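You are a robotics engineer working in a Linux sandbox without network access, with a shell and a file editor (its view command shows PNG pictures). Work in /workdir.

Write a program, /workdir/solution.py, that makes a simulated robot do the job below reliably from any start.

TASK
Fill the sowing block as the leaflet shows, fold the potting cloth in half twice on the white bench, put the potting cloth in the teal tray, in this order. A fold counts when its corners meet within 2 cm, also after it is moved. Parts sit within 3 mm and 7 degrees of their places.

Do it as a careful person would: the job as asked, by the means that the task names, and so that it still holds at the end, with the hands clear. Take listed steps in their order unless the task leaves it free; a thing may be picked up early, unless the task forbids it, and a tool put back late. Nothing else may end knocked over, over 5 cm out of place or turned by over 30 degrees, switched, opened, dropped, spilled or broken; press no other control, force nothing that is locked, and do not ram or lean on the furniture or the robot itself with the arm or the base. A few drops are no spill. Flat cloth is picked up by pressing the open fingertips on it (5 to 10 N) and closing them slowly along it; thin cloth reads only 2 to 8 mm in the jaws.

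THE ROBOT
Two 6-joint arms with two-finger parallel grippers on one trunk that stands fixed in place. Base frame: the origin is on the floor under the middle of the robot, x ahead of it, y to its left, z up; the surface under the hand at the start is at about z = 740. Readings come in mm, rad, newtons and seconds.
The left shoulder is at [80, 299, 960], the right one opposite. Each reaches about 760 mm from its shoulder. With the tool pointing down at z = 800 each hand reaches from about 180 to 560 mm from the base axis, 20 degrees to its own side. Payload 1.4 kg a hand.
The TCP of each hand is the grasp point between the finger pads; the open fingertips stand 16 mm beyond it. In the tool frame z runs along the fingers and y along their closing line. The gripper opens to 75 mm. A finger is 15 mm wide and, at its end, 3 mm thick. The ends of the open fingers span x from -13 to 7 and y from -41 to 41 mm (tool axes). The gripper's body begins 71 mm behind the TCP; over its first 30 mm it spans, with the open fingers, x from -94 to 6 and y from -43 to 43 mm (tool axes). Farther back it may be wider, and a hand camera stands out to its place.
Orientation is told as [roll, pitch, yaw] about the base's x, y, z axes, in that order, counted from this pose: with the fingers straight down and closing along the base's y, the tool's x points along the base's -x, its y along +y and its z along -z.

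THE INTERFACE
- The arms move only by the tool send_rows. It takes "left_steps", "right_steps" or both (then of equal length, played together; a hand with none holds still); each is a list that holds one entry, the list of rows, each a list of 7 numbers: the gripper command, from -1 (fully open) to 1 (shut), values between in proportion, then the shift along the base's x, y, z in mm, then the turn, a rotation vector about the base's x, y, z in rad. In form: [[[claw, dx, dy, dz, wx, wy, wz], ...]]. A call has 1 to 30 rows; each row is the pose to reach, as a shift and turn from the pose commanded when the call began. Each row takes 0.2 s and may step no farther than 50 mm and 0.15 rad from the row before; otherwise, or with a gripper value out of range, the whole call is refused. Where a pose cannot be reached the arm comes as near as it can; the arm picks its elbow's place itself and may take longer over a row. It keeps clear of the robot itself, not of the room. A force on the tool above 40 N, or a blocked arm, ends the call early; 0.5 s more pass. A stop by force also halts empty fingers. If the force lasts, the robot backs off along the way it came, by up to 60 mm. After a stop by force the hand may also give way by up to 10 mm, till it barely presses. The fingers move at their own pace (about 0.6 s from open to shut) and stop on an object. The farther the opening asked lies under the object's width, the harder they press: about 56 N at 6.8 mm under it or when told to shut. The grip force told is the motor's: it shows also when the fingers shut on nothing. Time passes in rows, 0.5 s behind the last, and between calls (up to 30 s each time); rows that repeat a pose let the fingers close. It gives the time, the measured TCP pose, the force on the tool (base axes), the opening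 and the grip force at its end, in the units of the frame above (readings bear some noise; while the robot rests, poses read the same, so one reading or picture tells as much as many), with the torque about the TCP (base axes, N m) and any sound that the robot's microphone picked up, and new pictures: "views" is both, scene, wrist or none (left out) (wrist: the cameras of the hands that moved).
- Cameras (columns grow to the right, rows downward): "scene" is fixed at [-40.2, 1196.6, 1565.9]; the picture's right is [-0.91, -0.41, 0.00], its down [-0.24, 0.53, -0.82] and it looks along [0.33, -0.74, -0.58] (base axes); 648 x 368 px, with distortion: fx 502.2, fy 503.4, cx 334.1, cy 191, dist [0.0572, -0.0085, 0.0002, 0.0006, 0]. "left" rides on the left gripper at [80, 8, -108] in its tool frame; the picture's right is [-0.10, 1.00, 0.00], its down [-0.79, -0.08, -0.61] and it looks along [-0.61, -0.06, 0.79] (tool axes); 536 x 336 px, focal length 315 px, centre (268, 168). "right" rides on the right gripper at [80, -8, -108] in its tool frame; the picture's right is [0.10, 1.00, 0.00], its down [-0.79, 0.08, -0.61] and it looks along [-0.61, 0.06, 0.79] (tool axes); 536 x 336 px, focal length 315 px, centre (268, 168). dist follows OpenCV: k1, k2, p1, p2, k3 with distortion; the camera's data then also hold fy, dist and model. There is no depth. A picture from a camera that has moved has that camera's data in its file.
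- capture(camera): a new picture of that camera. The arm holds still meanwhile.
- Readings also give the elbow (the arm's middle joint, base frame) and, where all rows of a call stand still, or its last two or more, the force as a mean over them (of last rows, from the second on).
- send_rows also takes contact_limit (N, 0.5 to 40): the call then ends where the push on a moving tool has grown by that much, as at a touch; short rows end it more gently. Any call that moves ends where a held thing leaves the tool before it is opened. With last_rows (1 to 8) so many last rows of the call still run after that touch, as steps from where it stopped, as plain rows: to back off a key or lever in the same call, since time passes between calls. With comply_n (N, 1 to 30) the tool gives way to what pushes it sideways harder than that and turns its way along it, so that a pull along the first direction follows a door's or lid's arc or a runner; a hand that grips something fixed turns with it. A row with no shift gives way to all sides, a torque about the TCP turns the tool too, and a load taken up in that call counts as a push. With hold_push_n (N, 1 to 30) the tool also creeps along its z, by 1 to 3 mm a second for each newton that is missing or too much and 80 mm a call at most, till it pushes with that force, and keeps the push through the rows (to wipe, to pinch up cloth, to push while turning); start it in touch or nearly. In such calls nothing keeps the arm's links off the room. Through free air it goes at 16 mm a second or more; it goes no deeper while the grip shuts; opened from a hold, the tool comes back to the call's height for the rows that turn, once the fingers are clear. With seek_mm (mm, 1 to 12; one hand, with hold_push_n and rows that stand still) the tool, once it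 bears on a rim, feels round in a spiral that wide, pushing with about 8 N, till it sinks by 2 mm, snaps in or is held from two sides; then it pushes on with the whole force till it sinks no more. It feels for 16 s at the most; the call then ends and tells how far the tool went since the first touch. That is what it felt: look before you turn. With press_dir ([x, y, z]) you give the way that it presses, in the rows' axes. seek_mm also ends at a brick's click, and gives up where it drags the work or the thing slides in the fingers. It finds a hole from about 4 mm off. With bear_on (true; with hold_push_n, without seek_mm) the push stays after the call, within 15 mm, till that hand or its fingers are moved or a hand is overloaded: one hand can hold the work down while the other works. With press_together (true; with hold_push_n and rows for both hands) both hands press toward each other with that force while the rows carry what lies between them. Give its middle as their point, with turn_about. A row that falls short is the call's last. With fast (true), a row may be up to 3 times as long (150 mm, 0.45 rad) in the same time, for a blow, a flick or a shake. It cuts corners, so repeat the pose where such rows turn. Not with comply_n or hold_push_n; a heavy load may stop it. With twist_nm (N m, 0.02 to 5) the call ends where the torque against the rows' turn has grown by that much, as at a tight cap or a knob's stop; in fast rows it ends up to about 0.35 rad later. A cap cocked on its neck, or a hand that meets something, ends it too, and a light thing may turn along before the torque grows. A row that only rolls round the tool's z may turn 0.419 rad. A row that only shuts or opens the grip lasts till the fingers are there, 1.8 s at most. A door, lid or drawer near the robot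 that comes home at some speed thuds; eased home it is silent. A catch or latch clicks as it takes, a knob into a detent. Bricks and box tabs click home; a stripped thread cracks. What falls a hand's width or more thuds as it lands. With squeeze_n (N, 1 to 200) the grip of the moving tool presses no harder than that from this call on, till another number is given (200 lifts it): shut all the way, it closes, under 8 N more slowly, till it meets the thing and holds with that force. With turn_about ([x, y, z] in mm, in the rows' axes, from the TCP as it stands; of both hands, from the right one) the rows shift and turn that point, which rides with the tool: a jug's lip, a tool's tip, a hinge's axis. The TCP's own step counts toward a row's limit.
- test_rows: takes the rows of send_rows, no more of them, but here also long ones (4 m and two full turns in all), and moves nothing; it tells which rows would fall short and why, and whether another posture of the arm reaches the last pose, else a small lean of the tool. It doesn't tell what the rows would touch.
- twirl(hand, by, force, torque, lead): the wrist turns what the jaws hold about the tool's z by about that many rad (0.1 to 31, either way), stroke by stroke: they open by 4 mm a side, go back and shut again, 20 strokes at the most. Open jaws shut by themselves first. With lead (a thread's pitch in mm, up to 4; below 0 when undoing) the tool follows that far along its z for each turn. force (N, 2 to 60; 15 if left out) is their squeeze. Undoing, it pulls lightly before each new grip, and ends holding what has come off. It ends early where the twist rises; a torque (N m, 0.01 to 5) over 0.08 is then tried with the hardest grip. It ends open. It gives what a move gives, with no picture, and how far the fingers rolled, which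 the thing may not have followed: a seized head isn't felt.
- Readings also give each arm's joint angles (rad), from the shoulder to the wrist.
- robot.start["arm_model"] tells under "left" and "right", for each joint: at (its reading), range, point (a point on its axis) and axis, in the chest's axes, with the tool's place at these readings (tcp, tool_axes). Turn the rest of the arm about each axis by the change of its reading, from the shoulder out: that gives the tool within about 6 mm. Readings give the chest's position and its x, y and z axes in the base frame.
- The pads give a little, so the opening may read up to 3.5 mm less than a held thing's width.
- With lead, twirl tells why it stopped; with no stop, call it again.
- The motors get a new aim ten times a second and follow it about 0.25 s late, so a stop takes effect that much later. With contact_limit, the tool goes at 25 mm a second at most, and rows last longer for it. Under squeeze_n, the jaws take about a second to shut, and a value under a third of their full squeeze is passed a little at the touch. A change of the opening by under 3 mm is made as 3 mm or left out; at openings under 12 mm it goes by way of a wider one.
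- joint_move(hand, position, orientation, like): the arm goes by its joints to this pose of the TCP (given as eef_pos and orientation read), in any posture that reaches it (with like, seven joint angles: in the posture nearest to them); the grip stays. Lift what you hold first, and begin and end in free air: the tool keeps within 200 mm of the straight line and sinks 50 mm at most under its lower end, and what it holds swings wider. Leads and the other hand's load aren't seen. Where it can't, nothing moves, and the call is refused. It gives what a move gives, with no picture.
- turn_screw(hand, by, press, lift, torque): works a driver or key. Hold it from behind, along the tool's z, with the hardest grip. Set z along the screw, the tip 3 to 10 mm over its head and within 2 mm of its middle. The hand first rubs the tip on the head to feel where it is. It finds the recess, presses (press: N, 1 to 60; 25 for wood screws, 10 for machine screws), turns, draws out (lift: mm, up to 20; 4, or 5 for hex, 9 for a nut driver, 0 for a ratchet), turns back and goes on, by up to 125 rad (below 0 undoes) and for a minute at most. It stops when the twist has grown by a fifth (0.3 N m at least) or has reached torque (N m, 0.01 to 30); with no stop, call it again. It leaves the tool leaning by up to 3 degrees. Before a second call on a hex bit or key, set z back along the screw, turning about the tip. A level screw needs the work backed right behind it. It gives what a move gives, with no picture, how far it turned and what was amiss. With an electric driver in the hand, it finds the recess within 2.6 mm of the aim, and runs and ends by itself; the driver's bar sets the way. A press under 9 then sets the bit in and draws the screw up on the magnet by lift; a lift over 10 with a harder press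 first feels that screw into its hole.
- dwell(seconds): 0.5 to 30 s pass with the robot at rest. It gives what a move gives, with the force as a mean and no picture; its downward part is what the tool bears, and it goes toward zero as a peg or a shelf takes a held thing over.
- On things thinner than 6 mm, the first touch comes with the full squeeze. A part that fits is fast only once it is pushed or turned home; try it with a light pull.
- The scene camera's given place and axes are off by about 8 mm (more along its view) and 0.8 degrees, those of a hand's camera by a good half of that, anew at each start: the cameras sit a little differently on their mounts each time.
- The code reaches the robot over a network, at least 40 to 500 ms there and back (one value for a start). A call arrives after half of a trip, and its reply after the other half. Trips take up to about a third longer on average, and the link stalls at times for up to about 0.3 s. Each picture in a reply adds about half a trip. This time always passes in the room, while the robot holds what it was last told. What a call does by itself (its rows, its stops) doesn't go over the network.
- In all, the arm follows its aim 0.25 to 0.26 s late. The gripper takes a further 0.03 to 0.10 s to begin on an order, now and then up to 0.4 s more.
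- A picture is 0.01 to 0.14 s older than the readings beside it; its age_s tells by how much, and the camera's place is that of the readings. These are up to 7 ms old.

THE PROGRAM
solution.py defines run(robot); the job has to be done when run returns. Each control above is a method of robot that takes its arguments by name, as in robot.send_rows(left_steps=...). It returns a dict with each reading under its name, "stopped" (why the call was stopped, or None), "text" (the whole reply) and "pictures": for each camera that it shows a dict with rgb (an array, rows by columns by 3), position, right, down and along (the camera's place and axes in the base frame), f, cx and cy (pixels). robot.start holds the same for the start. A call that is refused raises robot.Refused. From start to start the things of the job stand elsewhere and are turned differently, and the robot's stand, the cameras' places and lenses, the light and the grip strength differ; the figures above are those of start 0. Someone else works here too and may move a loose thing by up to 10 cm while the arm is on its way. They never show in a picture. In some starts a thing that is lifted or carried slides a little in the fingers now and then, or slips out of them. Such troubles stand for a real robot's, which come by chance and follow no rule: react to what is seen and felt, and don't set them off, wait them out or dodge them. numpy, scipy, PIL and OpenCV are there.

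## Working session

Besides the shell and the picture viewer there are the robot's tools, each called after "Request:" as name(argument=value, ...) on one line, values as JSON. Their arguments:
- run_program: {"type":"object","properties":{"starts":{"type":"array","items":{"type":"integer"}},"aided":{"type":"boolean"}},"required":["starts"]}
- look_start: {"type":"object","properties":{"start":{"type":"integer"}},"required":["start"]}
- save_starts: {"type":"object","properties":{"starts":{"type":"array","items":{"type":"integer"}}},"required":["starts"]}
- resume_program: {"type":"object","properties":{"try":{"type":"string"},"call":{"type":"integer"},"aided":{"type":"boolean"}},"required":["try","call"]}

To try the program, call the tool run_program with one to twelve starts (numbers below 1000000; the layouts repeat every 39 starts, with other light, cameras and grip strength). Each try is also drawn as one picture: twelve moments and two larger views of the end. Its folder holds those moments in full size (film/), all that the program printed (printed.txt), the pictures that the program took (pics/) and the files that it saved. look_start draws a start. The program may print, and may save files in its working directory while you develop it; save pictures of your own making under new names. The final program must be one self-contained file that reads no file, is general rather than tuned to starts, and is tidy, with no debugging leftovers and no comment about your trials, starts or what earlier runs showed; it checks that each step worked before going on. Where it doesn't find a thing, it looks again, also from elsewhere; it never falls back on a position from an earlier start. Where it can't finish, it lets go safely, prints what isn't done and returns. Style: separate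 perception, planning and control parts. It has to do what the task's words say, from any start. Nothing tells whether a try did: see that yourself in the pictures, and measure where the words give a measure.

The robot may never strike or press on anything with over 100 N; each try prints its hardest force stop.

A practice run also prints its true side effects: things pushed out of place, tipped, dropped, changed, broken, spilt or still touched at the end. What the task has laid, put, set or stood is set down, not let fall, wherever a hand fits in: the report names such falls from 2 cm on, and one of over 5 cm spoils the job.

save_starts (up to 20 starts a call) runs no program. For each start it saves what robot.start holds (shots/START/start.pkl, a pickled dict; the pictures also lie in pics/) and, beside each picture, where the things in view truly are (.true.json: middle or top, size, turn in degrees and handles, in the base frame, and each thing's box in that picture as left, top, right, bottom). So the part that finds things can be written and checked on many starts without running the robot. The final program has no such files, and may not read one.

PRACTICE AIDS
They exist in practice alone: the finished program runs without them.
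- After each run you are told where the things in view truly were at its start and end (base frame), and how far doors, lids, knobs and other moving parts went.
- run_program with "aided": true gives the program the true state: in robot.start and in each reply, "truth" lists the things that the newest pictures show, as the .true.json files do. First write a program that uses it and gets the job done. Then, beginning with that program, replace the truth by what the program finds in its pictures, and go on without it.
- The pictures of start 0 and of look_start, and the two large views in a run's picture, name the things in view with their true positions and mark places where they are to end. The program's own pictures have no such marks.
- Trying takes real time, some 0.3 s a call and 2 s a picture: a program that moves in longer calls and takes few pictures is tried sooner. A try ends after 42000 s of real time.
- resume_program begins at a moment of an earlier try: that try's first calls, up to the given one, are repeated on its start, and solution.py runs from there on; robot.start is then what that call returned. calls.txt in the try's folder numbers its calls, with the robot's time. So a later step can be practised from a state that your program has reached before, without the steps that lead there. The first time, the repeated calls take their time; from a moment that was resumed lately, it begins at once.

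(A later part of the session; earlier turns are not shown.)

```bash
cd /workdir; cat src/46_folds.py
```

```text
# ======================================================================================================
# Planning: work on the cloth
# ======================================================================================================

def border_of(low, high, count=7):
    """Points around a level rectangle."""
    points = grid_of(np.linspace(low[0], high[0], count), np.linspace(low[1], high[1], count), [0])
    return points[(np.isin(points[:, 0], (low[0], high[0]))) | np.isin(points[:, 1], (low[1], high[1]))]


class Site:
    """The bench's front edge and the things around the cloth: the filled block, the tray, the leaflet and what stands at the back."""

    def __init__(self, edge, block, tray):
        self.edge, self.tray = edge, tray
        foot = [max(block[0, 3] + 80, edge + 415), block[1, 3] - 325, BENCH]
        leaning = pose_of(foot, about(1, 20 * DEG)) @ pose_of([100, 400, 100])
        self.boxes = {"block": (block, np.r_[Block.HALF, 72]), "tray": (tray, np.r_[Tray.OUTER.half, Tray.RIM - BENCH]),
                      "leaflet": (leaning, np.array([100, 400, 200])), "back": (pose_of([edge + 640, 0, BENCH]), np.array([100, 900, 150]))}

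    def room(self, points, names=None):
        distances = [box_distance(apply(np.linalg.inv(pose), points), half)
                     for name, (pose, half) in self.boxes.items() if names is None or name in names]
        return np.minimum.reduce(distances)

    def hand_room(self, points):
        """A hand may also reach into the tray."""
        inside = (Tray.INNER - np.abs(apply(np.linalg.inv(self.tray), points)[..., :2])).min(-1)
        return np.minimum(self.room(points, ("block", "leaflet", "back")), np.maximum(self.room(points, ("tray",)), inside))

    def strains(self, rig, tools, gap):
        """How far tool poses go past the comfortable limits of an arm and its surroundings; 2 is too far."""
        kinematics, joints = rig.kinematics, rig.joints_for(tools, 1)
        miss = np.linalg.norm(rig.tool(joints)[..., :3, 3] - tools[..., :3, 3], axis=-1)
        past = np.maximum(kinematics.LIMITS[:, 0] + [0.05, 0.05, 0.2, 0.05, 0.05, 0.07] - joints, joints - kinematics.LIMITS[:, 1] + 0.06)
        balls = Hand.balls(gap)
        balls = np.r_[balls[:-3:3], balls[-3:]]
        centres = apply(tools, balls[:, :3])
        room = np.minimum(self.hand_room(centres), np.where(balls[:, 2] < -10, centres[..., 2] - BENCH + 6, np.inf)) - balls[:, 3]
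        others = np.stack([(miss - 4) / 3, (14 - body_clearance(kinematics, joints, Hand.OPEN)) / 4, (12 - room.min(-1)) / 4], -1)
        return np.maximum(np.concatenate([past / [0.02, 0.02, 0.08, 0.025, 0.02, 0.025], others], -1), 0), joints


def best_values(rate, seeds, steps):
    """Least squares over stacked trials; rate gives strains and dislikes. Returns values and their worst strain."""
    def misses(trials):
        return np.concatenate([part.reshape(len(trials), -1) for part in rate(trials)], 1)

    def slopes(values):
        table = misses(values + np.r_[np.zeros((1, len(steps))), np.diag(steps * 0.02)])
        return (table[1:] - table[0]).T / (steps * 0.02)

    fits = [least_squares(lambda values: misses(values[None])[0], seed, slopes, x_scale=steps, max_nfev=40, ftol=1e-3) for seed in seeds]
    values = min(fits, key=lambda fit: fit.cost).x
    return values, rate(values[None])[0].max()


def leaving(tool):
    """The way out of the laid cloth: back along the fingers, then up."""
    back = tool @ pose_of([0, 0, -35])
    return np.stack([back, shifted(back, 85 * UP)], -3)


def finger_tools(frames, offsets, lean, tilt, facing):
    """Tool poses that close along the x of level frames, with one fingertip at their origin and the grasp point so far ahead of it.

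    lean points the fingers along x, tilt points them along y times facing.
    """
    leaning = frames[..., :3, :3] @ about(1, -lean)
    tips = frames[..., :3, 3] + leaning[..., 0] * np.asarray(offsets)[..., None]
    return Hand.on_tips(tips, leaning @ about(2, facing * np.pi / 2) @ about(1, np.pi - tilt))


def stacked(parts):
    """The parts of a rating side by side, one row for each trial, counting only what is above zero."""
    return np.concatenate([np.maximum(part, 0).reshape(len(part), -1) for part in parts], 1)


class Pat:
    """A hand presses the packet's corners flat in the tray, since the pinch leaves the top one curled up.

    The values of a plan are the hand's yaw, tilt and lean.
    """

    GAP, FORCE, INSET = 6.0, 10.0, (11, 8)

    def __init__(self, site, rig, packet):
        border = apply(np.linalg.inv(packet.frame), packet.points)
        self.site, self.rig, self.spot = site, rig, apply(packet.frame, [*(border[[4, 5], [0, 1]] - self.INSET), 9])

    def tools(self, values):
        """Above the spot, near it and on it."""
        axes = about(2, values[..., 0]) @ about(0, values[..., 2]) @ about(1, np.pi - values[..., 1])
        return Hand.on_tips(self.spot + np.outer([110, 45, 0], UP), np.repeat(axes[..., None, :, :], 3, -3))

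    def plan(self):
        """Finds the most upright hand that the arm can bring there; gives its worst strain."""
        def rate(values):
            return stacked([self.site.strains(self.rig, self.tools(values), self.GAP)[0]]), (values - liked) / leeway

        liked, leeway = np.r_[heading(self.spot - self.rig.kinematics.base), 0, 0], np.array([60, 30, 25]) * DEG
        self.values, strain = best_values(rate, liked + leeway * np.array([[0, 0.7, 0], [1, 0.5, 0], [-1, 0.5, 0]]), leeway)
        return strain


class Drape:
    """The first fold: both hands pinch up a ridge across the cloth, lift it till the halves hang, and lay these down trailing.

    The ridge's frame has y along the ridge and x toward the trailing halves. The values of a plan are the place and
    yaw of that frame at the end and, for both hands, the tilt along the ridge at the pinch and afterwards, and the
    lean toward the trailing cloth when lifted, at touchdown and at the end.
    """

    GAP, FORCE, OFFSETS = 46.0, 12.0, (126, -134)
    # Share of the way to the laying frame, x in it, height, step apart, share of the second tilt and of the three leans.
    STATIONS = np.array([[0, 0, 110, 40, 0, 0, 0, 0], [0, 0, 45, 0, 0, 0, 0, 0], [0, 0, 0, 0, 0, 0, 0, 0], [0, 0, 192, 0, 0.2, 1, 0, 0],
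                         [1, 213, 192, 0, 1, 0, 1, 0], [1, 213, 157, 0, 1, 0, 1, 0], [1, 203, 127, 0, 1, 0, 0.9, 0.1],
                         [1, 153, 122, 0, 1, 0, 0.7, 0.3], [1, 20, 22, 0, 1, 0, 0, 1], [1, 0, 8, 0, 1, 0, 0, 1]])

    def __init__(self, site, rigs, cloth):
        self.site, self.rigs, self.ridge = site, rigs, place_of(cloth.frame @ Cloth.MIDDLE)

    def between(self, first, counts):
        """So many stations on each leg from the given station on."""
        legs = zip(self.STATIONS[first:], self.STATIONS[first + 1:], counts)
        return np.concatenate([np.linspace(start, end, count + 1)[1:] for start, end, count in legs])

    def frames(self, values, stations):
        share = stations[:, 0]
        end = values[..., None, :3] + about(2, values[..., 2])[..., None, :, 0] * (stations[:, 1] / np.maximum(share, 1e-9))[:, None]
        frames = frame_at(self.ridge + (end - self.ridge) * share[:, None], self.ridge[2] + wrap(end[..., 2] - self.ridge[2]) * share)
        return shifted(frames, stations[:, 2:3] * UP)

    def tools(self, values, stations):
        frames, courses = self.frames(values, stations), []
        for hand, offset in enumerate(self.OFFSETS):
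            tilts, leans = values[..., 3 + hand:7:2], values[..., 7 + hand::2]
            tilt = tilts[..., :1] + (tilts[..., 1:] - tilts[..., :1]) * stations[:, 4]
            spots = frames @ pose_of(np.outer(offset + np.sign(offset) * stations[:, 3], [0, 1, 0]))
            courses.append(finger_tools(spots, 0.0, leans @ stations[:, 5:8].T, tilt, -np.sign(offset)))
        return courses

    def strains(self, values):
        stations = np.r_[self.STATIONS[:1], self.between(0, (1, 1, 2, 5, 1, 1, 1, 2, 1))]
        parts, balls = [], []
        for rig, tools in zip(self.rigs, self.tools(values, stations)):
            strains, joints = self.site.strains(rig, np.concatenate([tools, leaving(tools[:, -1])], 1), self.GAP)
            parts.append(strains)
            balls.append(arm_balls(rig.kinematics, joints))
        frames, (length, width) = self.frames(values, stations), Cloth.OPEN.half
        hanging = apply(frames[:, 4:10], grid_of([0], np.linspace(-width, width, 7), [14 - length]))
        swept = apply(frames[:, -1], border_of([-10, -width], [self.STATIONS[4, 1] + 15, width], 9))
        laid = apply(frames[:, -1], border_of([-10, -width], [length - 10, width], 2))
        return stacked([*parts, (18 - room_between(*balls)) / 4, (25 - self.site.room(hanging, ("block", "leaflet"))) / 10,
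                        (6 - self.site.room(swept)) / 12, (self.site.edge + 4 - laid[..., 0]) / 8])

    def plan(self):
        """Finds the values nearest to the liked ones that the arms can carry out; gives their worst strain.

        The folded cloth should come to lie where there is room to turn it.
        """
        def rate(values):
            lack = np.linalg.norm(Cloth.STRIP.half) + 12 - self.site.room(values[:, 1:2] * [0, 1, 0] + [liked[0] + 100, -20, BENCH], ("block", "tray"))
            return self.strains(values), np.c_[(values - liked) / leeway, (values[:, 5:7] - values[:, 3:5]) / (3 * DEG), np.maximum(lack, 0) / 15]

        liked = np.r_[max(self.site.edge + 30, 320), -60, np.array([0, 12, 12, 12, 12, 0, 0, 0, 0, 20, 20]) * DEG]
        leeway = np.r_[20, 70, np.array([6, 6, 6, 8, 8, 10, 10, 10, 10, 8, 8]) * DEG]
        self.values, strain = best_values(rate, liked + leeway * np.array([[0], [0.7], [-0.7]]), leeway)
        return strain

    @property
    def strip(self):
        """The frame of the folded cloth."""
        return frame_at(self.values, self.values[2]) @ pose_of([Cloth.STRIP.half[0] - 12, 0, 0])


@dataclass
class Pinch:
    """How a hand takes the strip's end. Its inner finger stands still on the cloth while the outer one closes on it.

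    outer is where that finger starts, counted from the hem, and drop how much lower it runs; inset is counted from
    the strip's side, and slack is how far the hand then gives way toward the other.
    """

    facing: int
    gap: float
    outer: float
    drop: float
    inset: float
    slack: float
    tilt: float

    @property
    def inner(self):
        return self.outer + self.gap


class Flip:
    """The second fold: both hands take the strip's near end, draw it up and lay it over onto the far end.

    The left hand has the open corner, the right one grips beside the first fold. Their outer fingers start on the
    bench and push the hems ahead of them, so that both layers buckle into the jaws. This takes up a little more of the
    upper layer, which would slip if the strip were dragged at once, so the end is first peeled up. After the laying
    the outer fingers stroke the pinched end out and press it down.

    The frames of the two ends lie at their open corners, with x away from the robot. The values of a plan are the
    near frame's place and yaw, the x in it where the end hangs, and for both hands the turn, lean and tilt at the
    pinch, in the hang and at the end.
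    """

    PINCHES = (Pinch(-1, 47, -5.8, 1.3, 17, 0, 22 * DEG), Pinch(1, 44, -5, 0, 23, 6, 12 * DEG))
    FORCE, CREEP, OVERSHOOT, ASIDE, OPENING = 15.0, 4.0, 8.5, -1.0, 30.0
    ABOVE, NEAR, ON, SHUT, RAISED, RISING, HANGING, OVER, DOWN, LAID, OPENED, STROKED, PRESSED, CLEAR = range(14)

    def __init__(self, site, rigs, strip):
        self.site, self.rigs, self.far = site, rigs, None
        border = apply(np.linalg.inv(strip.frame), strip.points)
        self.near = strip.frame @ pose_of([border[4, 0], border[5, 1], 0], about(2, -90 * DEG))
        self.to_strip = np.linalg.inv(self.near) @ strip.frame
        sides = -self.PINCHES[0].inset, border[10, 0] - border[4, 0] + self.PINCHES[1].inset
        self.stations = [self.stations_of(*hand) for hand in zip(self.PINCHES, border[5, 1] - border[[5, 9], 1], sides)]

    def stations_of(self, pinch, hem, y):
        """Rows of frame (near, hang, far), the inner fingertip's x, y and z in it, gap, stage and share of the stage's lean."""
        x, gap, inside, length = hem + pinch.inner, pinch.gap, y + pinch.slack, Cloth.STRIP.half[1]
        crease, radius, stroked = self.OVERSHOOT - length, length - 12 - x, self.OPENING + self.OVERSHOOT - 11 - hem
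        return np.array([
            [0, x, y - 25 * pinch.facing, 110, gap, 0, 1], [0, x, y, 45, gap, 0, 1], [0, x, y, 2, gap, 0, 1], [0, x + self.CREEP, y, 2, 0, 0, 1],
            [0, x + 16, inside, 18, 0, 0.1, 1], [0, x + 48, inside, 60, 0, 0.3, 1], [1, 0, inside, 170 - x, 0, 1, 1],
            [2, crease + 0.25 * radius, inside, 0.97 * radius, 0, 1.35, 1], [2, crease + 0.8 * radius, inside, 0.58 * radius, 0, 1.7, 1],
            [2, self.OVERSHOOT - x, inside, 8, 0, 2, 1], [2, self.OVERSHOOT - x + 10, inside, 12, self.OPENING, 2, 0.2],
            *([2, stroked, inside, z, self.OPENING, 2, 0.2] for z in (12, 6, 90))])

    def ends(self, values):
        """The near frame and the far one. Till it is seen, the far end is expected where the hanging strip drags it."""
        near = frame_at(values, values[..., 2])
        return near, near @ pose_of((values[..., 3:4] + 221) * [1, 0, 0]) if self.far is None else np.broadcast_to(self.far, near.shape)

    def tools(self, values, hand, stations=None):
        pinch, stations = self.PINCHES[hand], self.stations[hand] if stations is None else stations
        (near, far), (which, _, _, _, gap, stage, share) = self.ends(values), stations.T
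        hang = near[..., None, :, :] @ pose_of((values[..., 3:4] * which)[..., None] * [1, 0, 0])
        frames = np.where(which[:, None, None] < 2, hang, (far @ pose_of([0, self.ASIDE, 0]))[..., None, :, :])
        weights = np.maximum(1 - np.abs(stage[:, None] - np.arange(3)), 0)
        turn, lean, tilt = np.moveaxis(weights @ values[..., 4 + 9 * hand:13 + 9 * hand].reshape(values.shape[:-1] + (3, 3)), -1, 0)
        lean = lean * share + weights[:, 0] * np.arctan(pinch.drop / np.maximum(gap, 12))
        return finger_tools(frames @ pose_of(stations[:, 1:4], about(2, turn)), -gap / 2, lean, tilt, pinch.facing)

    def closing(self, hand, gaps):
        """The planned tool poses on the cloth at these gaps."""
        start, end = self.stations[hand][[self.ON, self.SHUT]]
        return self.tools(self.values, hand, end + np.outer(np.asarray(gaps) / self.PINCHES[hand].gap, start - end))

    def strains(self, values):
        tools = [self.tools(values, hand) for hand in (0, 1)]
        parts, joints = zip(*(self.site.strains(rig, course, self.OPENING) for rig, course in zip(self.rigs, tools)))
        arms = room_between(*(arm_balls(rig.kinematics, way) for rig, way in zip(self.rigs, joints)))
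        balls = Hand.balls(20)[:-1]
        hands = room_between(*((apply(course[:, 1:], balls[:, :3]), balls[:, 3]) for course in tools))
        crease = apply(self.ends(values)[1], grid_of([-2 * Cloth.PACKET.half[0]], [0, -2 * Cloth.PACKET.half[1]], [0]))
        return stacked([*parts, (12 - arms) / 4, (14 - hands) / 2, (self.site.edge + 12 - crease[..., 0]) / 8])

    def solve(self, liked, leeway, free, strains):
        """Finds the free values nearest to the liked ones that the arms can carry out; gives their worst strain."""
        def filled(chosen):
            values = np.tile(liked, (len(chosen), 1))
            values[:, free] = chosen
            return values

        def rate(chosen):
            values = filled(chosen)
            return strains(values), np.c_[(values - liked) / leeway, (values[:, [12, 21]] - values[:, [6, 15]]) / (5 * DEG)]

        chosen, strain = best_values(rate, [liked[free]], leeway[free])
        self.values = filled(chosen[None])[0]
        return strain

    def preferences(self, place):
        """The liked values with the near frame at a place, their leeway, and which of them may vary anywhere."""
        angles = [[0, lean * DEG, pinch.tilt] for pinch in self.PINCHES for lean in (0, -5, -30)]
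        leeway = np.r_[25, 60, 10 * DEG, 25, np.tile([3, 3, 6, 10, 15, 6, 6, 6, 6], 2) * DEG]
        return np.r_[place, -45, np.ravel(angles)], leeway, np.setdiff1d(np.arange(3, 22), [5, 14])

    def plan(self):
        """For the strip as it lies."""
        return self.solve(*self.preferences(place_of(self.near)), self.strains)

    def plan_end(self, far):
        """Anew from the hang on, for a far end that has been seen."""
        self.far = far
        return self.solve(self.values, self.preferences(np.zeros(3))[1], np.r_[10:13, 19:22], self.strains)

    def best_place(self):
        """The strip's place and yaw where the flip works best."""
        def strains(values):
            border = apply(self.ends(values)[0] @ self.to_strip, border_of(-Cloth.STRIP.half, Cloth.STRIP.half, 9))
            return stacked([self.strains(values), (15 - self.site.room(border)) / 12, (self.site.edge + 40 - border[..., 0]) / 10])

        liked, leeway, free = self.preferences([360, -20, 0])
        self.solve(liked, leeway, np.r_[:3, free], strains)
        return place_of(self.ends(self.values)[0] @ self.to_strip)

    @property
    def packet(self):
        """The frame of the folded cloth."""
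        return self.ends(self.values)[1] @ pose_of([*-Cloth.PACKET.half, 0])


class Slide:
    """One hand presses its open fingertips on the cloth and takes it along an arc over the bench.

    The spot is chosen so that a plain pull there gives the wanted turn, since a twist makes the layers slip. The
    fingertips stay on all layers and off the springy folds, and a strip must not buckle under the bench's friction.
    The values of a plan are the cloth's place and yaw at the end, its place at the start, the spot and the hand's
    yaw in the cloth's frame, and the hand's tilt at the start and at the end.
    """

    FOLLOWED = 0.85

    def __init__(self, site, rig, cloth):
        self.site, self.rig, self.place, self.half = site, rig, place_of(cloth.frame), cloth.outline.half
        folded = np.array([cloth.outline is not Cloth.OPEN, cloth.outline is Cloth.PACKET])
        self.low, self.high = 30 + 15 * folded - self.half, self.half - 30
        self.frail = cloth.outline is Cloth.STRIP
        self.border = border_of(-self.half, self.half, 9)
        self.needed = np.minimum(self.rooms(cloth.frame), [10, 0])
        self.patches = grid_of(np.arange(-5, 6, 2) / 6, np.arange(-11, 12, 2) / 12) * self.half @ [1, 1j]

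    def frames(self, values, shares):
        turn = wrap(values[..., 2:3] - self.place[2])
        chord = ((values[..., :2] - values[..., 3:5]) @ [1, 1j])[..., None]
        part = chord * np.exp(0.5j * turn * (shares - 1)) * shares * np.sinc(shares * turn / 2 / np.pi) / np.sinc(turn / 2 / np.pi)
        return frame_at(values[..., None, 3:5] + np.stack([part.real, part.imag], -1), self.place[2] + turn * shares)

    def tools(self, values, shares):
        hands = self.frames(values, shares) @ pose_of(values[..., None, 5:8] * [1, 1, 0], about(2, values[..., 7:8]))
        tilt = values[..., 8:9] + (values[..., 9:] - values[..., 8:9]) * shares
        return Hand.on_tips(hands[..., :3, 3], hands[..., :3, :3] @ about(1, np.pi - tilt))

    def rooms(self, frames):
        """How far the cloth's border is from the things around it and from the bench's edge."""
        border = apply(frames, self.border)
        return np.stack([self.site.room(border), border[..., 0] - self.site.edge], -1)

    def friction(self, values):
        """Each patch's share of the friction on the cloth, as a complex number in the cloth's frame."""
        turn = wrap(values[:, 2:3] - self.place[2])
        way = (values[:, :2] - values[:, 3:5]) @ [[1], [1j]] * np.exp(-1j * (self.place[2] + turn / 2)) / np.sinc(turn / 2 / np.pi)
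        slips = way + 1j * turn * self.patches
        return -slips / np.hypot(np.abs(slips), 10) / len(self.patches)

    def load(self, values):
        """The pull and the twist that the fingertips must give."""
        friction, levers = self.friction(values), self.patches - values[:, 5:7] @ [[1], [1j]]
        return -friction.sum(1), -(levers.conj() * friction).imag.sum(1)

    def buckling(self, values):
        """How much too hard a strip is twisted, and pushed together on its open and its folded side, in cuts each way from the spot."""
        friction, levers = self.friction(values)[:, None], self.patches - 1j * (values[:, 6:7] + [0, 50, 0, -50])[..., None]
        beyond = np.clip(6 * levers.imag / self.half[1] + 0.5, 0, 1) - [[0], [0], [1], [1]]
        push, bend = -2.5 * (beyond * friction.imag).sum(2), 3 / self.half[0] * (beyond * (levers.conj() * friction).imag).sum(2)
        return np.c_[((push - bend).max(1) - 0.6) / 0.25, ((push + bend).max(1) - 1.7) / 0.25, (np.abs(self.load(values)[1]) - 44) / 7]

    def strains(self, values, worst_buckling=np.inf):
        shares = np.linspace(0, 1, 6)
        tools = self.tools(values, shares)
        arm = self.site.strains(self.rig, np.concatenate([tools, shifted(tools[:, [0, -1]], 110 * UP)], 1), Hand.OPEN)[0]
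        tips = values[:, None, 5:7] + about(2, values[:, 7])[:, None, :2, 1] * [[39], [-39]]
        return stacked([arm, (self.low - tips) / 4, (tips - self.high) / 4, self.frail * np.minimum(self.buckling(values), worst_buckling),
                        (self.needed - self.rooms(self.frames(values, shares))) / [8, 25]])

    def dislikes(self, values):
        """The twist, how far the fingertips are from the cloth's leading side, and how far a strip must first go fold ahead."""
        (pull, twist), before = self.load(values), (self.place[:2] - values[:, 3:5]) @ about(2, self.place[2])[:2, 0]
        behind = 0.8 * self.half.min() * np.abs(pull) - (values[:, 5:7] @ [1, -1j] * pull).real
        return np.c_[twist / 25, behind / 70, self.frail * np.maximum(before - 20, 0) / 12]

    def plan(self, goal, leeway, start_leeway):
        """The plan that comes nearest to the goal's place and yaw; gives its cost and its worst strain."""
        def rate(values):
            return self.strains(values), np.c_[(values[:, :5] - liked) / leeway, self.dislikes(values), values[:, 8:] / (35 * DEG)]

        liked, leeway = np.r_[goal, self.place[:2]], np.r_[leeway, start_leeway, start_leeway]
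        facing = heading((goal[:2] + self.place[:2]) / 2 - self.rig.kinematics.base[:2]) - self.place[2] - wrap(goal[2] - self.place[2]) / 2
        seeds = [np.r_[liked, 0, y, facing + swing, 0.2, 0.2] for y in self.half[1] * np.array([-0.4, 0.4]) for swing in (0, -0.8, 0.8)]
        self.values = best_values(rate, seeds, np.r_[leeway, 30, 30, 0.3, 0.2, 0.2])[0]
        return sum((part**2).sum() for part in rate(self.values[None])), self.strains(self.values[None], 2.4).max()


def best_slide(site, rigs, cloth, goal, leeway):
    """The better arm's next slide toward the goal, and its worst strain.

    Where the way is tight, the cloth is only taken roughly there, or first to a place from which that can be done.
    """
    def best(aim, leeway, start_leeway=0.1):
        slides = [Slide(site, rig, cloth) for rig in rigs]
        ratings = [slide.plan(aim, leeway, start_leeway) for slide in slides]
        return slides[ratings.index(min(ratings))], min(ratings)[1]

    rough = [40, 60, leeway[2]]
    for slack in (leeway, rough):
        slide, strain = best(goal, slack)
        if strain < 1.3:
            return slide, strain
    later, easier = best(goal, rough, 50)
    if easier < strain - 0.4 and np.linalg.norm(later.values[3:5] - later.place[:2]) > 12:
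        return min((slide, strain), best(np.r_[later.values[3:5], later.place[2]], leeway), key=lambda pair: pair[1])
    return slide, strain


class Haul:
    """A hand grips the packet across its last fold, raises that edge and trails the rest over the tray's rim.

    The upper finger comes down on the front of the round fold, since behind its crest it would roll up the top layer.
    A fold that slopes like a ramp escapes this grip, so with each miss that finger starts farther back.
    The values of a plan are the packet's place and yaw at the start, how far aside and how turned it ends in the
    tray, and the hand's tilt along the fold and its lean toward the trailing cloth, each at the grip and at the end.
    """

    GAP, OPENING, LEAN, THINNEST = 42.0, 22.0, 40 * DEG, 1.0
    ABOVE, NEAR, ON, SHUT, RAISED, OVER, ACROSS, DOWN, LAID = range(9)
    # Frame (the fold at the start, the packet at the end), the lower fingertip's x and z in it, gap and share of the second angles.
    STATIONS = np.array([[0, -45, 110, GAP, 0], [0, -40, 35, GAP, 0], [0, -26.5, -1, GAP, 0], [0, 11, -1, 0, 0], [0, -9, 65, 0, 0.1],
                         [1, 76, 65, 0, 0.5], [1, -30, 65, 0, 0.9], [1, -68, 30, 0, 1], [1, -72, 12, 0, 1]])

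    def __init__(self, site, rig, packet, misses=0):
        self.site, self.rig, self.start = site, rig, place_of(packet.frame)
        self.fold = pose_of([apply(np.linalg.inv(packet.frame), packet.points[12])[0], 0, 0])
        self.stations = self.STATIONS.copy()
        self.stations[[self.ON, self.SHUT], 1] += np.minimum(misses * np.array([7, 2.5]), [28, 5])
        self.stations[self.SHUT, 2] -= 2 * min(misses, 1)
        self.middle = frame_at(site.tray[:2, 3], (heading(site.tray[:3, 0]) - np.pi / 4) % (np.pi / 2) + np.pi / 4)

    def ends(self, values):
        """The packet's frames at the start and in the tray."""
        return frame_at(values, values[..., 2]), self.middle @ pose_of(values[..., 3:4] * [0, 1, 0], about(2, values[..., 4]))

    def tools(self, values):
        (start, end), (which, x, z, gap, share) = self.ends(values), self.stations.T
        frames = np.where(which[:, None, None] < 1, (start @ self.fold)[..., None, :, :], end[..., None, :, :])
        tilt, lean = (values[..., k:k + 1] + (values[..., k + 1:k + 2] - values[..., k:k + 1]) * share for k in (5, 7))
        return finger_tools(frames @ pose_of(np.c_[x, 0 * x, z]), gap / 2, lean, tilt, -1)

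    def bends(self, values):
        """How far the packet turns on its way to the tray, how far that way runs across it, and its length."""
        start, end = self.ends(values)
        turn, way = wrap(values[:, 2] - heading(end[:, :3, 0])), (start @ self.fold)[:, :3, 3] - apply(end, [self.STATIONS[self.OVER, 1], 0, 0])
        return turn, wrap(heading(way) - values[:, 2] + turn / 2), np.linalg.norm(way, axis=1)

    def strains(self, values):
        tools, (turn, across, length) = self.tools(values), self.bends(values)
        carrying = np.concatenate([tools[:, self.SHUT:], leaving(tools[:, -1])], 1)
        corners = apply(np.linalg.inv(self.site.tray) @ self.ends(values)[1], border_of(-Cloth.PACKET.half, Cloth.PACKET.half, 2))
        return stacked([self.site.strains(self.rig, tools[:, :self.SHUT], self.GAP)[0],
                        self.site.strains(self.rig, carrying, self.OPENING)[0], (np.abs(corners[..., :2]) - Tray.INNER + 8) / 3,
                        (np.abs(turn) - 22 * DEG) / (8 * DEG), (np.abs(across) - 16 * DEG) / (8 * DEG), (length - 170) / 40])

    def solve(self, free, more):
        """Finds the free values nearest to the liked ones, heeding more strains; gives the worst strain."""
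        def rate(chosen):
            values = np.tile(liked, (len(chosen), 1))
            values[:, free] = chosen
            bends = np.transpose(self.bends(values)) - [0, 0, 90]
            dislikes = np.c_[(values - liked) / leeway, (values[:, 6] - values[:, 5]) / (15 * DEG), bends / [15 * DEG, 8 * DEG, 25]]
            return stacked([self.strains(values), *more(values)]), dislikes

        liked, leeway = np.r_[self.start, 0, 0, 0, 0, self.LEAN, 28 * DEG], np.r_[150, 500, 5, 6, np.array([6, 25, 25, 3, 10]) * DEG]
        seed = np.r_[place_of(self.middle @ pose_of([255, 0, 0])), liked[3:]]
        self.values = liked.copy()
        seeds = seed, seed + leeway * [0, 0, 0, 0, 0, 1, 1, 0, -1]
        self.values[free], strain = best_values(rate, [seed[free] for seed in seeds], np.r_[30, 30, 0.2, leeway[3:]][free])
        return strain

    def plan(self):
        """For the packet as it lies."""
        return self.solve(np.arange(3, 9), lambda values: [])

    def best_place(self):
        """The packet's place and yaw where the haul works best."""
        def more(values):
            border = apply(self.ends(values)[0], border_of(-Cloth.PACKET.half, Cloth.PACKET.half))
            return (30 - self.site.room(border)) / 12, (self.site.edge + 25 - border[..., 0]) / 10

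        self.solve(np.arange(9), more)
        return self.values[:3]
```

```bash
cd /workdir; cat src/64_press.py src/76_watch.py src/78_fold.py src/90_run.py
```

```text
class Press:
    """Fingertips that bear on cloth with a set force, from tool poses on it."""

    NARROW, SQUEEZE, FIRM = 18.0, 7.0, 200.0

    def __init__(self, body, tools, force):
        self.body, self.force = body, force
        self.joints = {arm: arm.rig.joints_for(tool) for arm, tool in tools.items()}
        self.bear(force, rest=2)

    @classmethod
    def onto(cls, body, tools, force):
        """Come straight down to the tool poses first."""
        above = {arm: shifted(tool, 10 * UP) for arm, tool in tools.items()}
        body.follow_all({arm: [tool] for arm, tool in above.items()}, 10, rest=1)
        for arm, tool in above.items():
            body.settle(arm, tool, Hand.TIP * UP, 1.0, 4)
        body.follow_all({arm: [tool] for arm, tool in tools.items()}, 6, touching=True)
        return cls(body, tools, force)

    def bear(self, force, gaps=None, rest=0):
        ways = {arm: np.linspace(arm.wanted, joints + arm.bearing(joints, force), 6)[1:] for arm, joints in self.joints.items()}
        self.body.play(ways, gaps, rest, touching=True)

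    def drag(self, arm, tools):
        way = arm.rig.joints_for(tools)
        done = self.body.play({arm: way + arm.bearing(way, self.force)}, rest=2, touching=True)
        self.joints[arm] = way[-1] if done else arm.joints
        return done

    def slide(self, arm, tools):
        """Take the cloth along through closely spaced tool poses, and on by what the friction has held the soft arm back."""
        if self.drag(arm, tools):
            short = (apply(tools[-1], Hand.TIP * UP) - apply(arm.pose, Hand.TIP * UP)) * [1, 1, 0]
            say('  short',short)  # DEV
            self.drag(arm, shifted(tools[-1], np.outer([0.3, 0.6, 0.9], np.clip(short, -20, 20))))

    def close(self, courses, gaps, squeeze=200):
        """Bring the fingers slowly to new gaps; courses give each arm's tool poses for a list of gaps.

        The cloth shifts in the fingers as it buckles, which may end a call; then they go on.
        """
        for _ in range(4):
            count = max(1, int(max(abs(arm.opening - gap) for arm, gap in gaps.items()) / 4))
            ways = {arm: arm.rig.joints_for(courses[arm](np.linspace(arm.opening, gap, count + 1)[1:])) for arm, gap in gaps.items()}
            done = self.body.play({arm: way + arm.bearing(way, self.force) for arm, way in ways.items()}, gaps, 3, True, squeeze_n=squeeze)
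            self.joints.update({arm: arm.rig.joints_for(courses[arm]([gap if done else arm.gap]))[0] for arm, gap in gaps.items()})
            if done:
                break
            self.bear(self.force, {arm: arm.gap for arm in gaps}, rest=1)

    def pinch_up(self):
        """Push up a ridge between the fingers, stop pressing and shut them gently.

        Cloth that is still pinned under a fingertip would jump out of the shutting jaws and throw up a wrinkle.
        """
        standing = {arm: lambda gaps, tool=arm.rig.tool(joints): np.tile(tool, (len(gaps), 1, 1)) for arm, joints in self.joints.items()}
        self.close(standing, dict.fromkeys(self.joints, self.NARROW))
        self.ease()
        for _ in range(3):
            if self.body.play({arm: arm.wanted[None] for arm in self.joints}, dict.fromkeys(self.joints, 0.0), 3, True, squeeze_n=self.SQUEEZE):
                break
        say('  pinch',[a.gap for a in self.joints])  # DEV

    def pinch(self, courses):
        """Shut the fingers on the cloth and stop pressing."""
        self.close(courses, dict.fromkeys(courses, 0.0), self.FIRM)
        say('  pinch',[a.gap for a in courses])  # DEV
        self.ease()

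    def ease(self):
        """Stop pressing, and stay over the spot where friction has held the fingertips."""
        for arm, joints in self.joints.items():
            tool = arm.rig.tool(joints)
            self.joints[arm] = arm.rig.joints_for(shifted(tool, (apply(arm.pose, Hand.TIP * UP) - apply(tool, Hand.TIP * UP)) * [1, 1, 0]))
        self.bear(0.0)


class Watch:
    """Keeps track of the cloth, the tray and the bench's front edge with the right camera."""

    AREA = grid_of(np.arange(190, 760, 30), np.arange(-620, 200, 30), [BENCH])

    def __init__(self, workplace):
        self.workplace, self.body, self.arm = workplace, workplace.body, workplace.right
        self.edge, self.tray = TRUNK_HALF[0], None

    @property
    def site(self):
        return Site(self.edge, self.workplace.block, self.tray.frame @ pose_of((BENCH - Cloth.TOP) * UP))

    def chart(self, views, height=Cloth.TOP + 1):
        block = apply(self.workplace.block, Block.hull())
        return Chart([(view, self.workplace.usable(view) * view.free_of([block, *view.other])) for view in views], height)

    def look_over(self, points, count, taken=()):
        workplace, arm = self.workplace, self.arm
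        workplace.park(workplace.left)
        postures = workplace.lookouts[arm].covering(points, 0.0, count, [view.joints for view in taken], steep=1.0)
        return [workplace.look_from(arm, joints) for joints in shortest_tour(arm.joints, postures)]

    def search(self, name, find, points, views, needed):
        """Look till enough of an outline is seen: around where it was last, or else all over the bench."""
        for _ in range(4):
            views += self.look_over(points, 3, views)
            trace = find(views)
            say('  search',name,trace and (place_of(trace.frame)/[1,1,DEG],trace.seen,round(trace.misfit,1)))  # DEV
            if trace is not None and trace.seen >= needed:
                return trace
            points = self.AREA if trace is None else trace.points
        if trace is None or trace.seen < 0.5:
            raise Failure(f"the {name} was not found")
        return trace

    def find_tray(self, views=()):
        def find(views):
            chart = self.chart(views, Tray.RIM)
            return chart.find(chart.teal, Tray.OUTER, self.edge)

        self.tray = self.search("teal tray", find, self.AREA if self.tray is None else self.tray.points, list(views), 0.7)

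    def find_cloth(self, *guesses):
        """The cloth, which is expected as one of these pairs of an outline and a frame."""
        def find(views):
            chart = self.chart(views)
            traces = [chart.find(chart.cloth, outline, self.edge, None if outline is Cloth.OPEN else heading(frame[:3, 0]))
                      for outline, frame in guesses]
            return min(filter(None, traces), key=lambda trace: trace.misfit, default=None)

        outline, frame = guesses[0]
        cloth = self.search("potting cloth", find, apply(frame, outline.points * 1.15), [], 0.85)
        if cloth.misfit > 8:
            raise Failure("the cloth lies crumpled")
        return cloth

    def survey(self):
        """Find the edge and the tray; gives the open cloth."""
        views = self.look_over(self.AREA, 4)
        views += self.look_over(self.AREA[(self.AREA[:, 0] < 380) & (self.AREA[:, 1] > -400)], 2, views)
        self.edge = self.chart(views).front_edge()
        self.find_tray(views)
        chart = self.chart(views)
        cloth = chart.find(chart.cloth, Cloth.OPEN, self.edge)
        return self.find_cloth((Cloth.OPEN, frame_at([450, 0], 0) if cloth is None else cloth.frame))

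    def in_tray(self, cloth):
        self.find_tray()
        return (np.abs(apply(np.linalg.inv(self.tray.frame), cloth.points)[:, :2]) < Tray.INNER + 12).all()

    def far_end(self, frame):
        """The frame at the open corner of the strip's far end, which is expected near this one, seen past the holding hands."""
        chart = self.chart([self.body.look(arm) for arm in self.body.arms])
        end = chart.fit(chart.cloth, Cloth.END, frame @ pose_of([*-Cloth.END.half, 0]))
        say('  far end',np.round(end.offsets))  # DEV
        if np.isnan(end.offsets[:10].reshape(2, 5)).sum(1).max() > 3:
            return frame
        hem, side = np.nan_to_num(end.offsets[[[3, 4], [5, 6]]]).mean(1)
        return end.frame @ pose_of([*Cloth.END.half + [hem, side], 0])

    def unmoved(self, arms, cloth):
        """Whether the hovering hands' cameras show the cloth where it was traced. Raised folds hide what is behind them."""
        normals, height = cloth.outline.normals @ cloth.frame[:3, :3].T, cloth.outline.height
        verdicts = []
        for view in map(self.body.look, arms):
            chart, rays = self.chart([view]), cloth.points - view.camera[:3, 3]
            hidden = np.maximum((rays * normals).sum(1, keepdims=True), 0) * height / -rays[:, 2:]
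            inside, outside = cloth.points - (9 + height / 3) * normals, cloth.points + (12 + hidden) * normals
            wrong = np.r_[chart.at(chart.bare, inside) > 0.5, chart.at(chart.cloth, outside) > 0.8]
            verdicts.extend(wrong[chart.at(chart.seen, np.r_[inside, outside]) > 0.99])
        say('  unmoved',sum(verdicts),len(verdicts))  # DEV
        return sum(verdicts) < max(3, 0.15 * len(verdicts))


class Folding:
    """Folds the cloth twice and takes it to the tray."""

    HOLDING, STAGGER = 0.7, 15.0

    def __init__(self, workplace):
        self.workplace, self.body, self.watch = workplace, workplace.body, Watch(workplace)
        self.arms, self.rigs = self.body.arms, [arm.rig for arm in self.body.arms]
        self.cloth, self.holders, self.hauls = None, [], 0

    def find(self, outline=None, frame=None):
        """See where the cloth is now, which is expected in a new frame if one is given. A new shape may not have come about."""
        before = (self.cloth.outline, self.cloth.frame if outline or frame is None else frame)
        self.cloth = self.watch.find_cloth(*[(outline, frame)] * bool(outline), before)

    def hover(self, courses, gaps):
        """Bring the hands above the cloth, one after the other, and down to the second pose of their courses."""
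        for arm in self.arms:
            if len(courses) > 1 or arm not in courses:
                self.workplace.park(arm)
        for (arm, course), gap in zip(courses.items(), gaps):
            self.body.travel(arm, arm.rig.joints_for(course[0]), gap)
        if not self.body.follow_all({arm: course[1:2] for arm, course in courses.items()}, 20, rest=1):
            raise Setback("the hands do not get down to the cloth")
        if not self.watch.unmoved(courses, self.cloth):
            raise Setback("the cloth is not where it was")

    def carry(self, courses, step, **options):
        """Move the hands that have gripped the cloth, and check that they still have it."""
        self.holders = list(courses)
        done = self.body.follow_all(courses, step, **options)
        if min(arm.gap for arm in courses) < self.HOLDING:
            raise Setback("the cloth is not in the fingers")
        if not done and not self.body.follow_all({arm: course[-1:] for arm, course in courses.items()}, step / 2, **options):
            raise Setback("the hands are stopped on their way")

    def let_go(self, gap=25.0):
        arms, self.holders = self.holders, []
        self.body.play({arm: arm.wanted[None] for arm in arms}, dict.fromkeys(arms, gap), rest=1, touching=True)
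        self.body.follow_all({arm: leaving(arm.goal) for arm in arms}, 12)

    def back_off(self):
        """Lower and let go whatever the hands still have of the cloth, and raise them."""
        if self.holders:
            drop = min(apply(arm.goal, Hand.TIP * UP)[2] for arm in self.holders) - Tray.RIM - 5
            self.body.follow_all({arm: [shifted(arm.goal, -max(drop, 0) * UP)] for arm in self.holders}, 12, touching=True)
            self.let_go()
        self.body.follow_all({arm: [shifted(arm.goal, max(CARRY_HEIGHT + 15 - arm.goal[2, 3], 0) * UP)] for arm in self.arms}, 15)

    def persist(self, step, complaint):
        """Repeat a step, which is told the number of the attempt, till it tells that it is done."""
        for attempt in range(11):
            try:
                if step(attempt):
                    return
            except Setback as setback:
                say('SETBACK',setback); SHOT('setback')  # DEV
                self.back_off()
                self.find()
        raise Failure(complaint)

    def check_corners(self):
        if self.cloth.stagger > self.STAGGER:
            raise Failure("the corners of the cloth do not meet")

    def slide(self, goal, leeway):
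        """Take the cloth toward a place and yaw, as far as an arm can, and see where it has got to."""
        slide, strain = best_slide(self.watch.site, self.rigs, self.cloth, goal, leeway)
        say('slide',self.rigs.index(slide.rig),round(strain,1),np.round(goal/np.array([1,1,DEG])),np.round(np.delete(slide.values,[3,4])/[1,1,DEG,1,1,DEG,DEG,DEG]))  # DEV
        if strain > 2.5:
            raise Failure("no hand can shift the cloth")
        arm = self.arms[self.rigs.index(slide.rig)]
        ends = slide.tools(slide.values, np.array([0.0, 1.0]))
        tools = slide.tools(slide.values, np.linspace(0, 1, len(poses_between(*ends, 7, 0.06)) + 1))
        self.hover({arm: shifted(tools[0], np.outer([110, 45], UP))}, [Hand.OPEN])
        press = Press.onto(self.body, {arm: tools[0]}, 6)
        press.slide(arm, tools)
        press.ease()
        self.back_off()
        self.find(frame=slide.frames(slide.values, np.array([slide.FOLLOWED]))[0])
        SHOT('slid')  # DEV

    def worth_sliding(self, strain, goal, leeway):
        """Whether the cloth should go to a better place, rather than be worked on with this strain."""
        off = goal - place_of(self.cloth.frame)
        return strain > 2 or (np.abs([*off[:2], wrap(off[2])]) > leeway).any()

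    def drape(self, drape):
        def courses(stations):
            return dict(zip(self.arms, drape.tools(drape.values, stations)))

        self.hover(courses(drape.STATIONS[:2]), [drape.GAP] * 2)
        Press.onto(self.body, {arm: course[0] for arm, course in courses(drape.STATIONS[2:3]).items()}, drape.FORCE).pinch_up()
        lift = drape.between(2, (12,))
        self.carry(courses(lift[:1]), 8, touching=True, rest=1)
        self.carry(courses(np.r_[lift[1:], drape.between(3, (22,))]), 45)
        self.carry(courses(drape.between(4, (3, 3, 4, 12, 3))), 45)
        self.let_go()

    def fold_once(self):
        def step(attempt):
            drape = Drape(self.watch.site, self.rigs, self.cloth)
            strain = drape.plan()
            say('drape',round(strain,1),np.round(drape.values/np.r_[1,1,[DEG]*11]).astype(int).tolist())  # DEV
            if strain > 1 + min(0.2 * attempt, 1) or abs(place_of(self.cloth.frame)[2]) > 13 * DEG:
                self.slide(np.array([max(self.watch.edge + 180, 460), -40, 0]), [15, 100, 8 * DEG])
            else:
                self.drape(drape)
                self.find(Cloth.STRIP, drape.strip)
                SHOT('fold')  # DEV
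            return self.cloth.outline is Cloth.STRIP

        self.cloth = self.watch.survey()
        SHOT('start')  # DEV
        self.persist(step, "the open cloth does not get folded")
        self.check_corners()

    def flip(self, flip):
        def courses(first, last):
            return {arm: flip.tools(flip.values, hand)[first:last + 1] for hand, arm in enumerate(self.arms)}

        self.hover(courses(flip.ABOVE, flip.NEAR), [pinch.gap for pinch in flip.PINCHES])
        press = Press.onto(self.body, {arm: course[0] for arm, course in courses(flip.ON, flip.ON).items()}, flip.FORCE)
        SHOT('press')  # DEV
        press.pinch({arm: partial(flip.closing, hand) for hand, arm in enumerate(self.arms)})
        self.carry(courses(flip.RAISED, flip.RAISED), 20, touching=True, rest=1)
        SHOT('pinched')  # DEV
        self.carry(courses(flip.RISING, flip.HANGING), 20, rest=1)
        for station in (flip.OVER, flip.DOWN):
            self.carry(courses(station, station), 12, rest=1)
            flip.plan_end(self.watch.far_end(flip.ends(flip.values)[1]))
            say('end',np.round(place_of(flip.far)/[1,1,DEG],1),np.round(flip.values[[10,11,12,19,20,21]]/DEG)); SHOT('in')  # DEV
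        self.carry(courses(flip.DOWN, flip.LAID), 15, rest=1)
        SHOT('laid')  # DEV
        self.holders = []
        self.body.follow_all(courses(flip.OPENED, flip.OPENED), 6, dict.fromkeys(self.arms, flip.OPENING), touching=True, rest=1)
        self.body.follow_all(courses(flip.STROKED, flip.STROKED), 8, touching=True, rest=1)
        press = Press(self.body, {arm: course[0] for arm, course in courses(flip.PRESSED, flip.PRESSED).items()}, flip.FORCE)
        SHOT('under')  # DEV
        press.ease()
        self.body.follow_all(courses(flip.CLEAR, flip.CLEAR), 15)

    def fold_again(self):
        def step(attempt):
            flip = Flip(self.watch.site, self.rigs, self.cloth)
            strain = flip.plan() if abs(wrap(place_of(self.cloth.frame)[2] - goal[2])) < 20 * DEG else np.inf
            say('flip',round(strain,1),strain<99 and np.round(flip.values/np.r_[1,1,DEG,1,[DEG]*18]).astype(int).tolist())  # DEV
            if strain > 0.8 + 0.15 * attempt and self.worth_sliding(strain, goal, leeway):
                self.slide(goal, leeway)
            else:
                self.flip(flip)
                self.find(Cloth.PACKET, flip.packet)
                SHOT('fold')  # DEV
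            return self.cloth.outline is Cloth.PACKET

        goal, leeway = Flip(self.watch.site, self.rigs, self.cloth).best_place(), [12, 12, 5 * DEG]
        self.persist(step, "the cloth does not get folded a second time")
        self.check_corners()

    def haul(self, haul):
        arm, tools = self.workplace.right, haul.tools(haul.values)
        self.hover({arm: tools[:haul.ON]}, [haul.GAP])
        on, shut = tools[[haul.ON, haul.SHUT]]
        self.body.follow(arm, [shifted(on, 5 * UP)], 10, rest=1)
        self.body.settle(arm, shifted(on, 5 * UP), Hand.TIP * UP, 1.5, 2)
        self.body.follow(arm, [on], 5, touching=True)
        closing = nudged(on, np.outer(np.linspace(0.1, 1, 10), twist_between(on, shut)))
        SHOT('beak')  # DEV
        self.body.play({arm: arm.rig.joints_for(closing)}, {arm: 0.0}, rest=4, touching=True, squeeze_n=5)
        self.holders, self.hauls = [arm], self.hauls + 1
        if self.body.grip(arm, 0.0) < haul.THINNEST:
            raise Setback("the fold is not in the fingers")
        SHOT('gripped')  # DEV
        self.carry({arm: tools[haul.RAISED:haul.OVER]}, 12)
        self.carry({arm: tools[haul.OVER:]}, 12)
        SHOT('in')  # DEV
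        self.let_go(haul.OPENING)

    def pat(self):
        arm, pat = self.workplace.right, Pat(self.watch.site, self.rigs[1], self.cloth)
        if pat.plan() < 2:
            tools = pat.tools(pat.values)
            self.hover({arm: tools}, [pat.GAP])
            Press.onto(self.body, {arm: tools[-1]}, pat.FORCE).ease()
            self.back_off()
        SHOT('patted')  # DEV

    def put_away(self):
        def step(attempt):
            if self.watch.in_tray(self.cloth):
                self.pat()
                return True
            haul = Haul(self.watch.site, self.rigs[1], self.cloth, self.hauls)
            strain = haul.plan()
            say('haul',round(strain,1),np.round(haul.values/np.r_[1,1,DEG,1,[DEG]*5]).astype(int).tolist())  # DEV
            goal, leeway = Haul(self.watch.site, self.rigs[1], self.cloth).best_place(), [20, 20, 6 * DEG]
            if strain > 1 + min(0.25 * attempt, 1) and self.worth_sliding(strain, goal, leeway):
                self.slide(goal, leeway)
            else:
                self.haul(haul)
                self.find(frame=haul.ends(haul.values)[1])
                SHOT('tray')  # DEV
            return False

        self.persist(step, "the cloth does not get into the tray")
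        self.check_corners()


def run(robot):
    workplace = Workplace(robot)
    filling, folding = Filling(workplace), Folding(workplace)
    steps = {"fill the sowing block": (filling.run, filling.back_off),
             "fold the cloth in half": (folding.fold_once, folding.back_off),
             "fold it in half again": (folding.fold_again, folding.back_off),
             "put the cloth in the teal tray": (folding.put_away, folding.back_off)}
    for count, (step, back_off) in enumerate(steps.values()):
        try:
            step()
        except Exception as trouble:
            say('FAILED',traceback.format_exc())  # DEV
            print(f"Stopped: {trouble}. Not done: {'; '.join(list(steps)[count:])}.")
            back_off()
            break
    else:
        print("Done: the block is filled, and the cloth lies in the tray, folded twice.")
    for arm in workplace.body.arms:
        workplace.park(arm)
```

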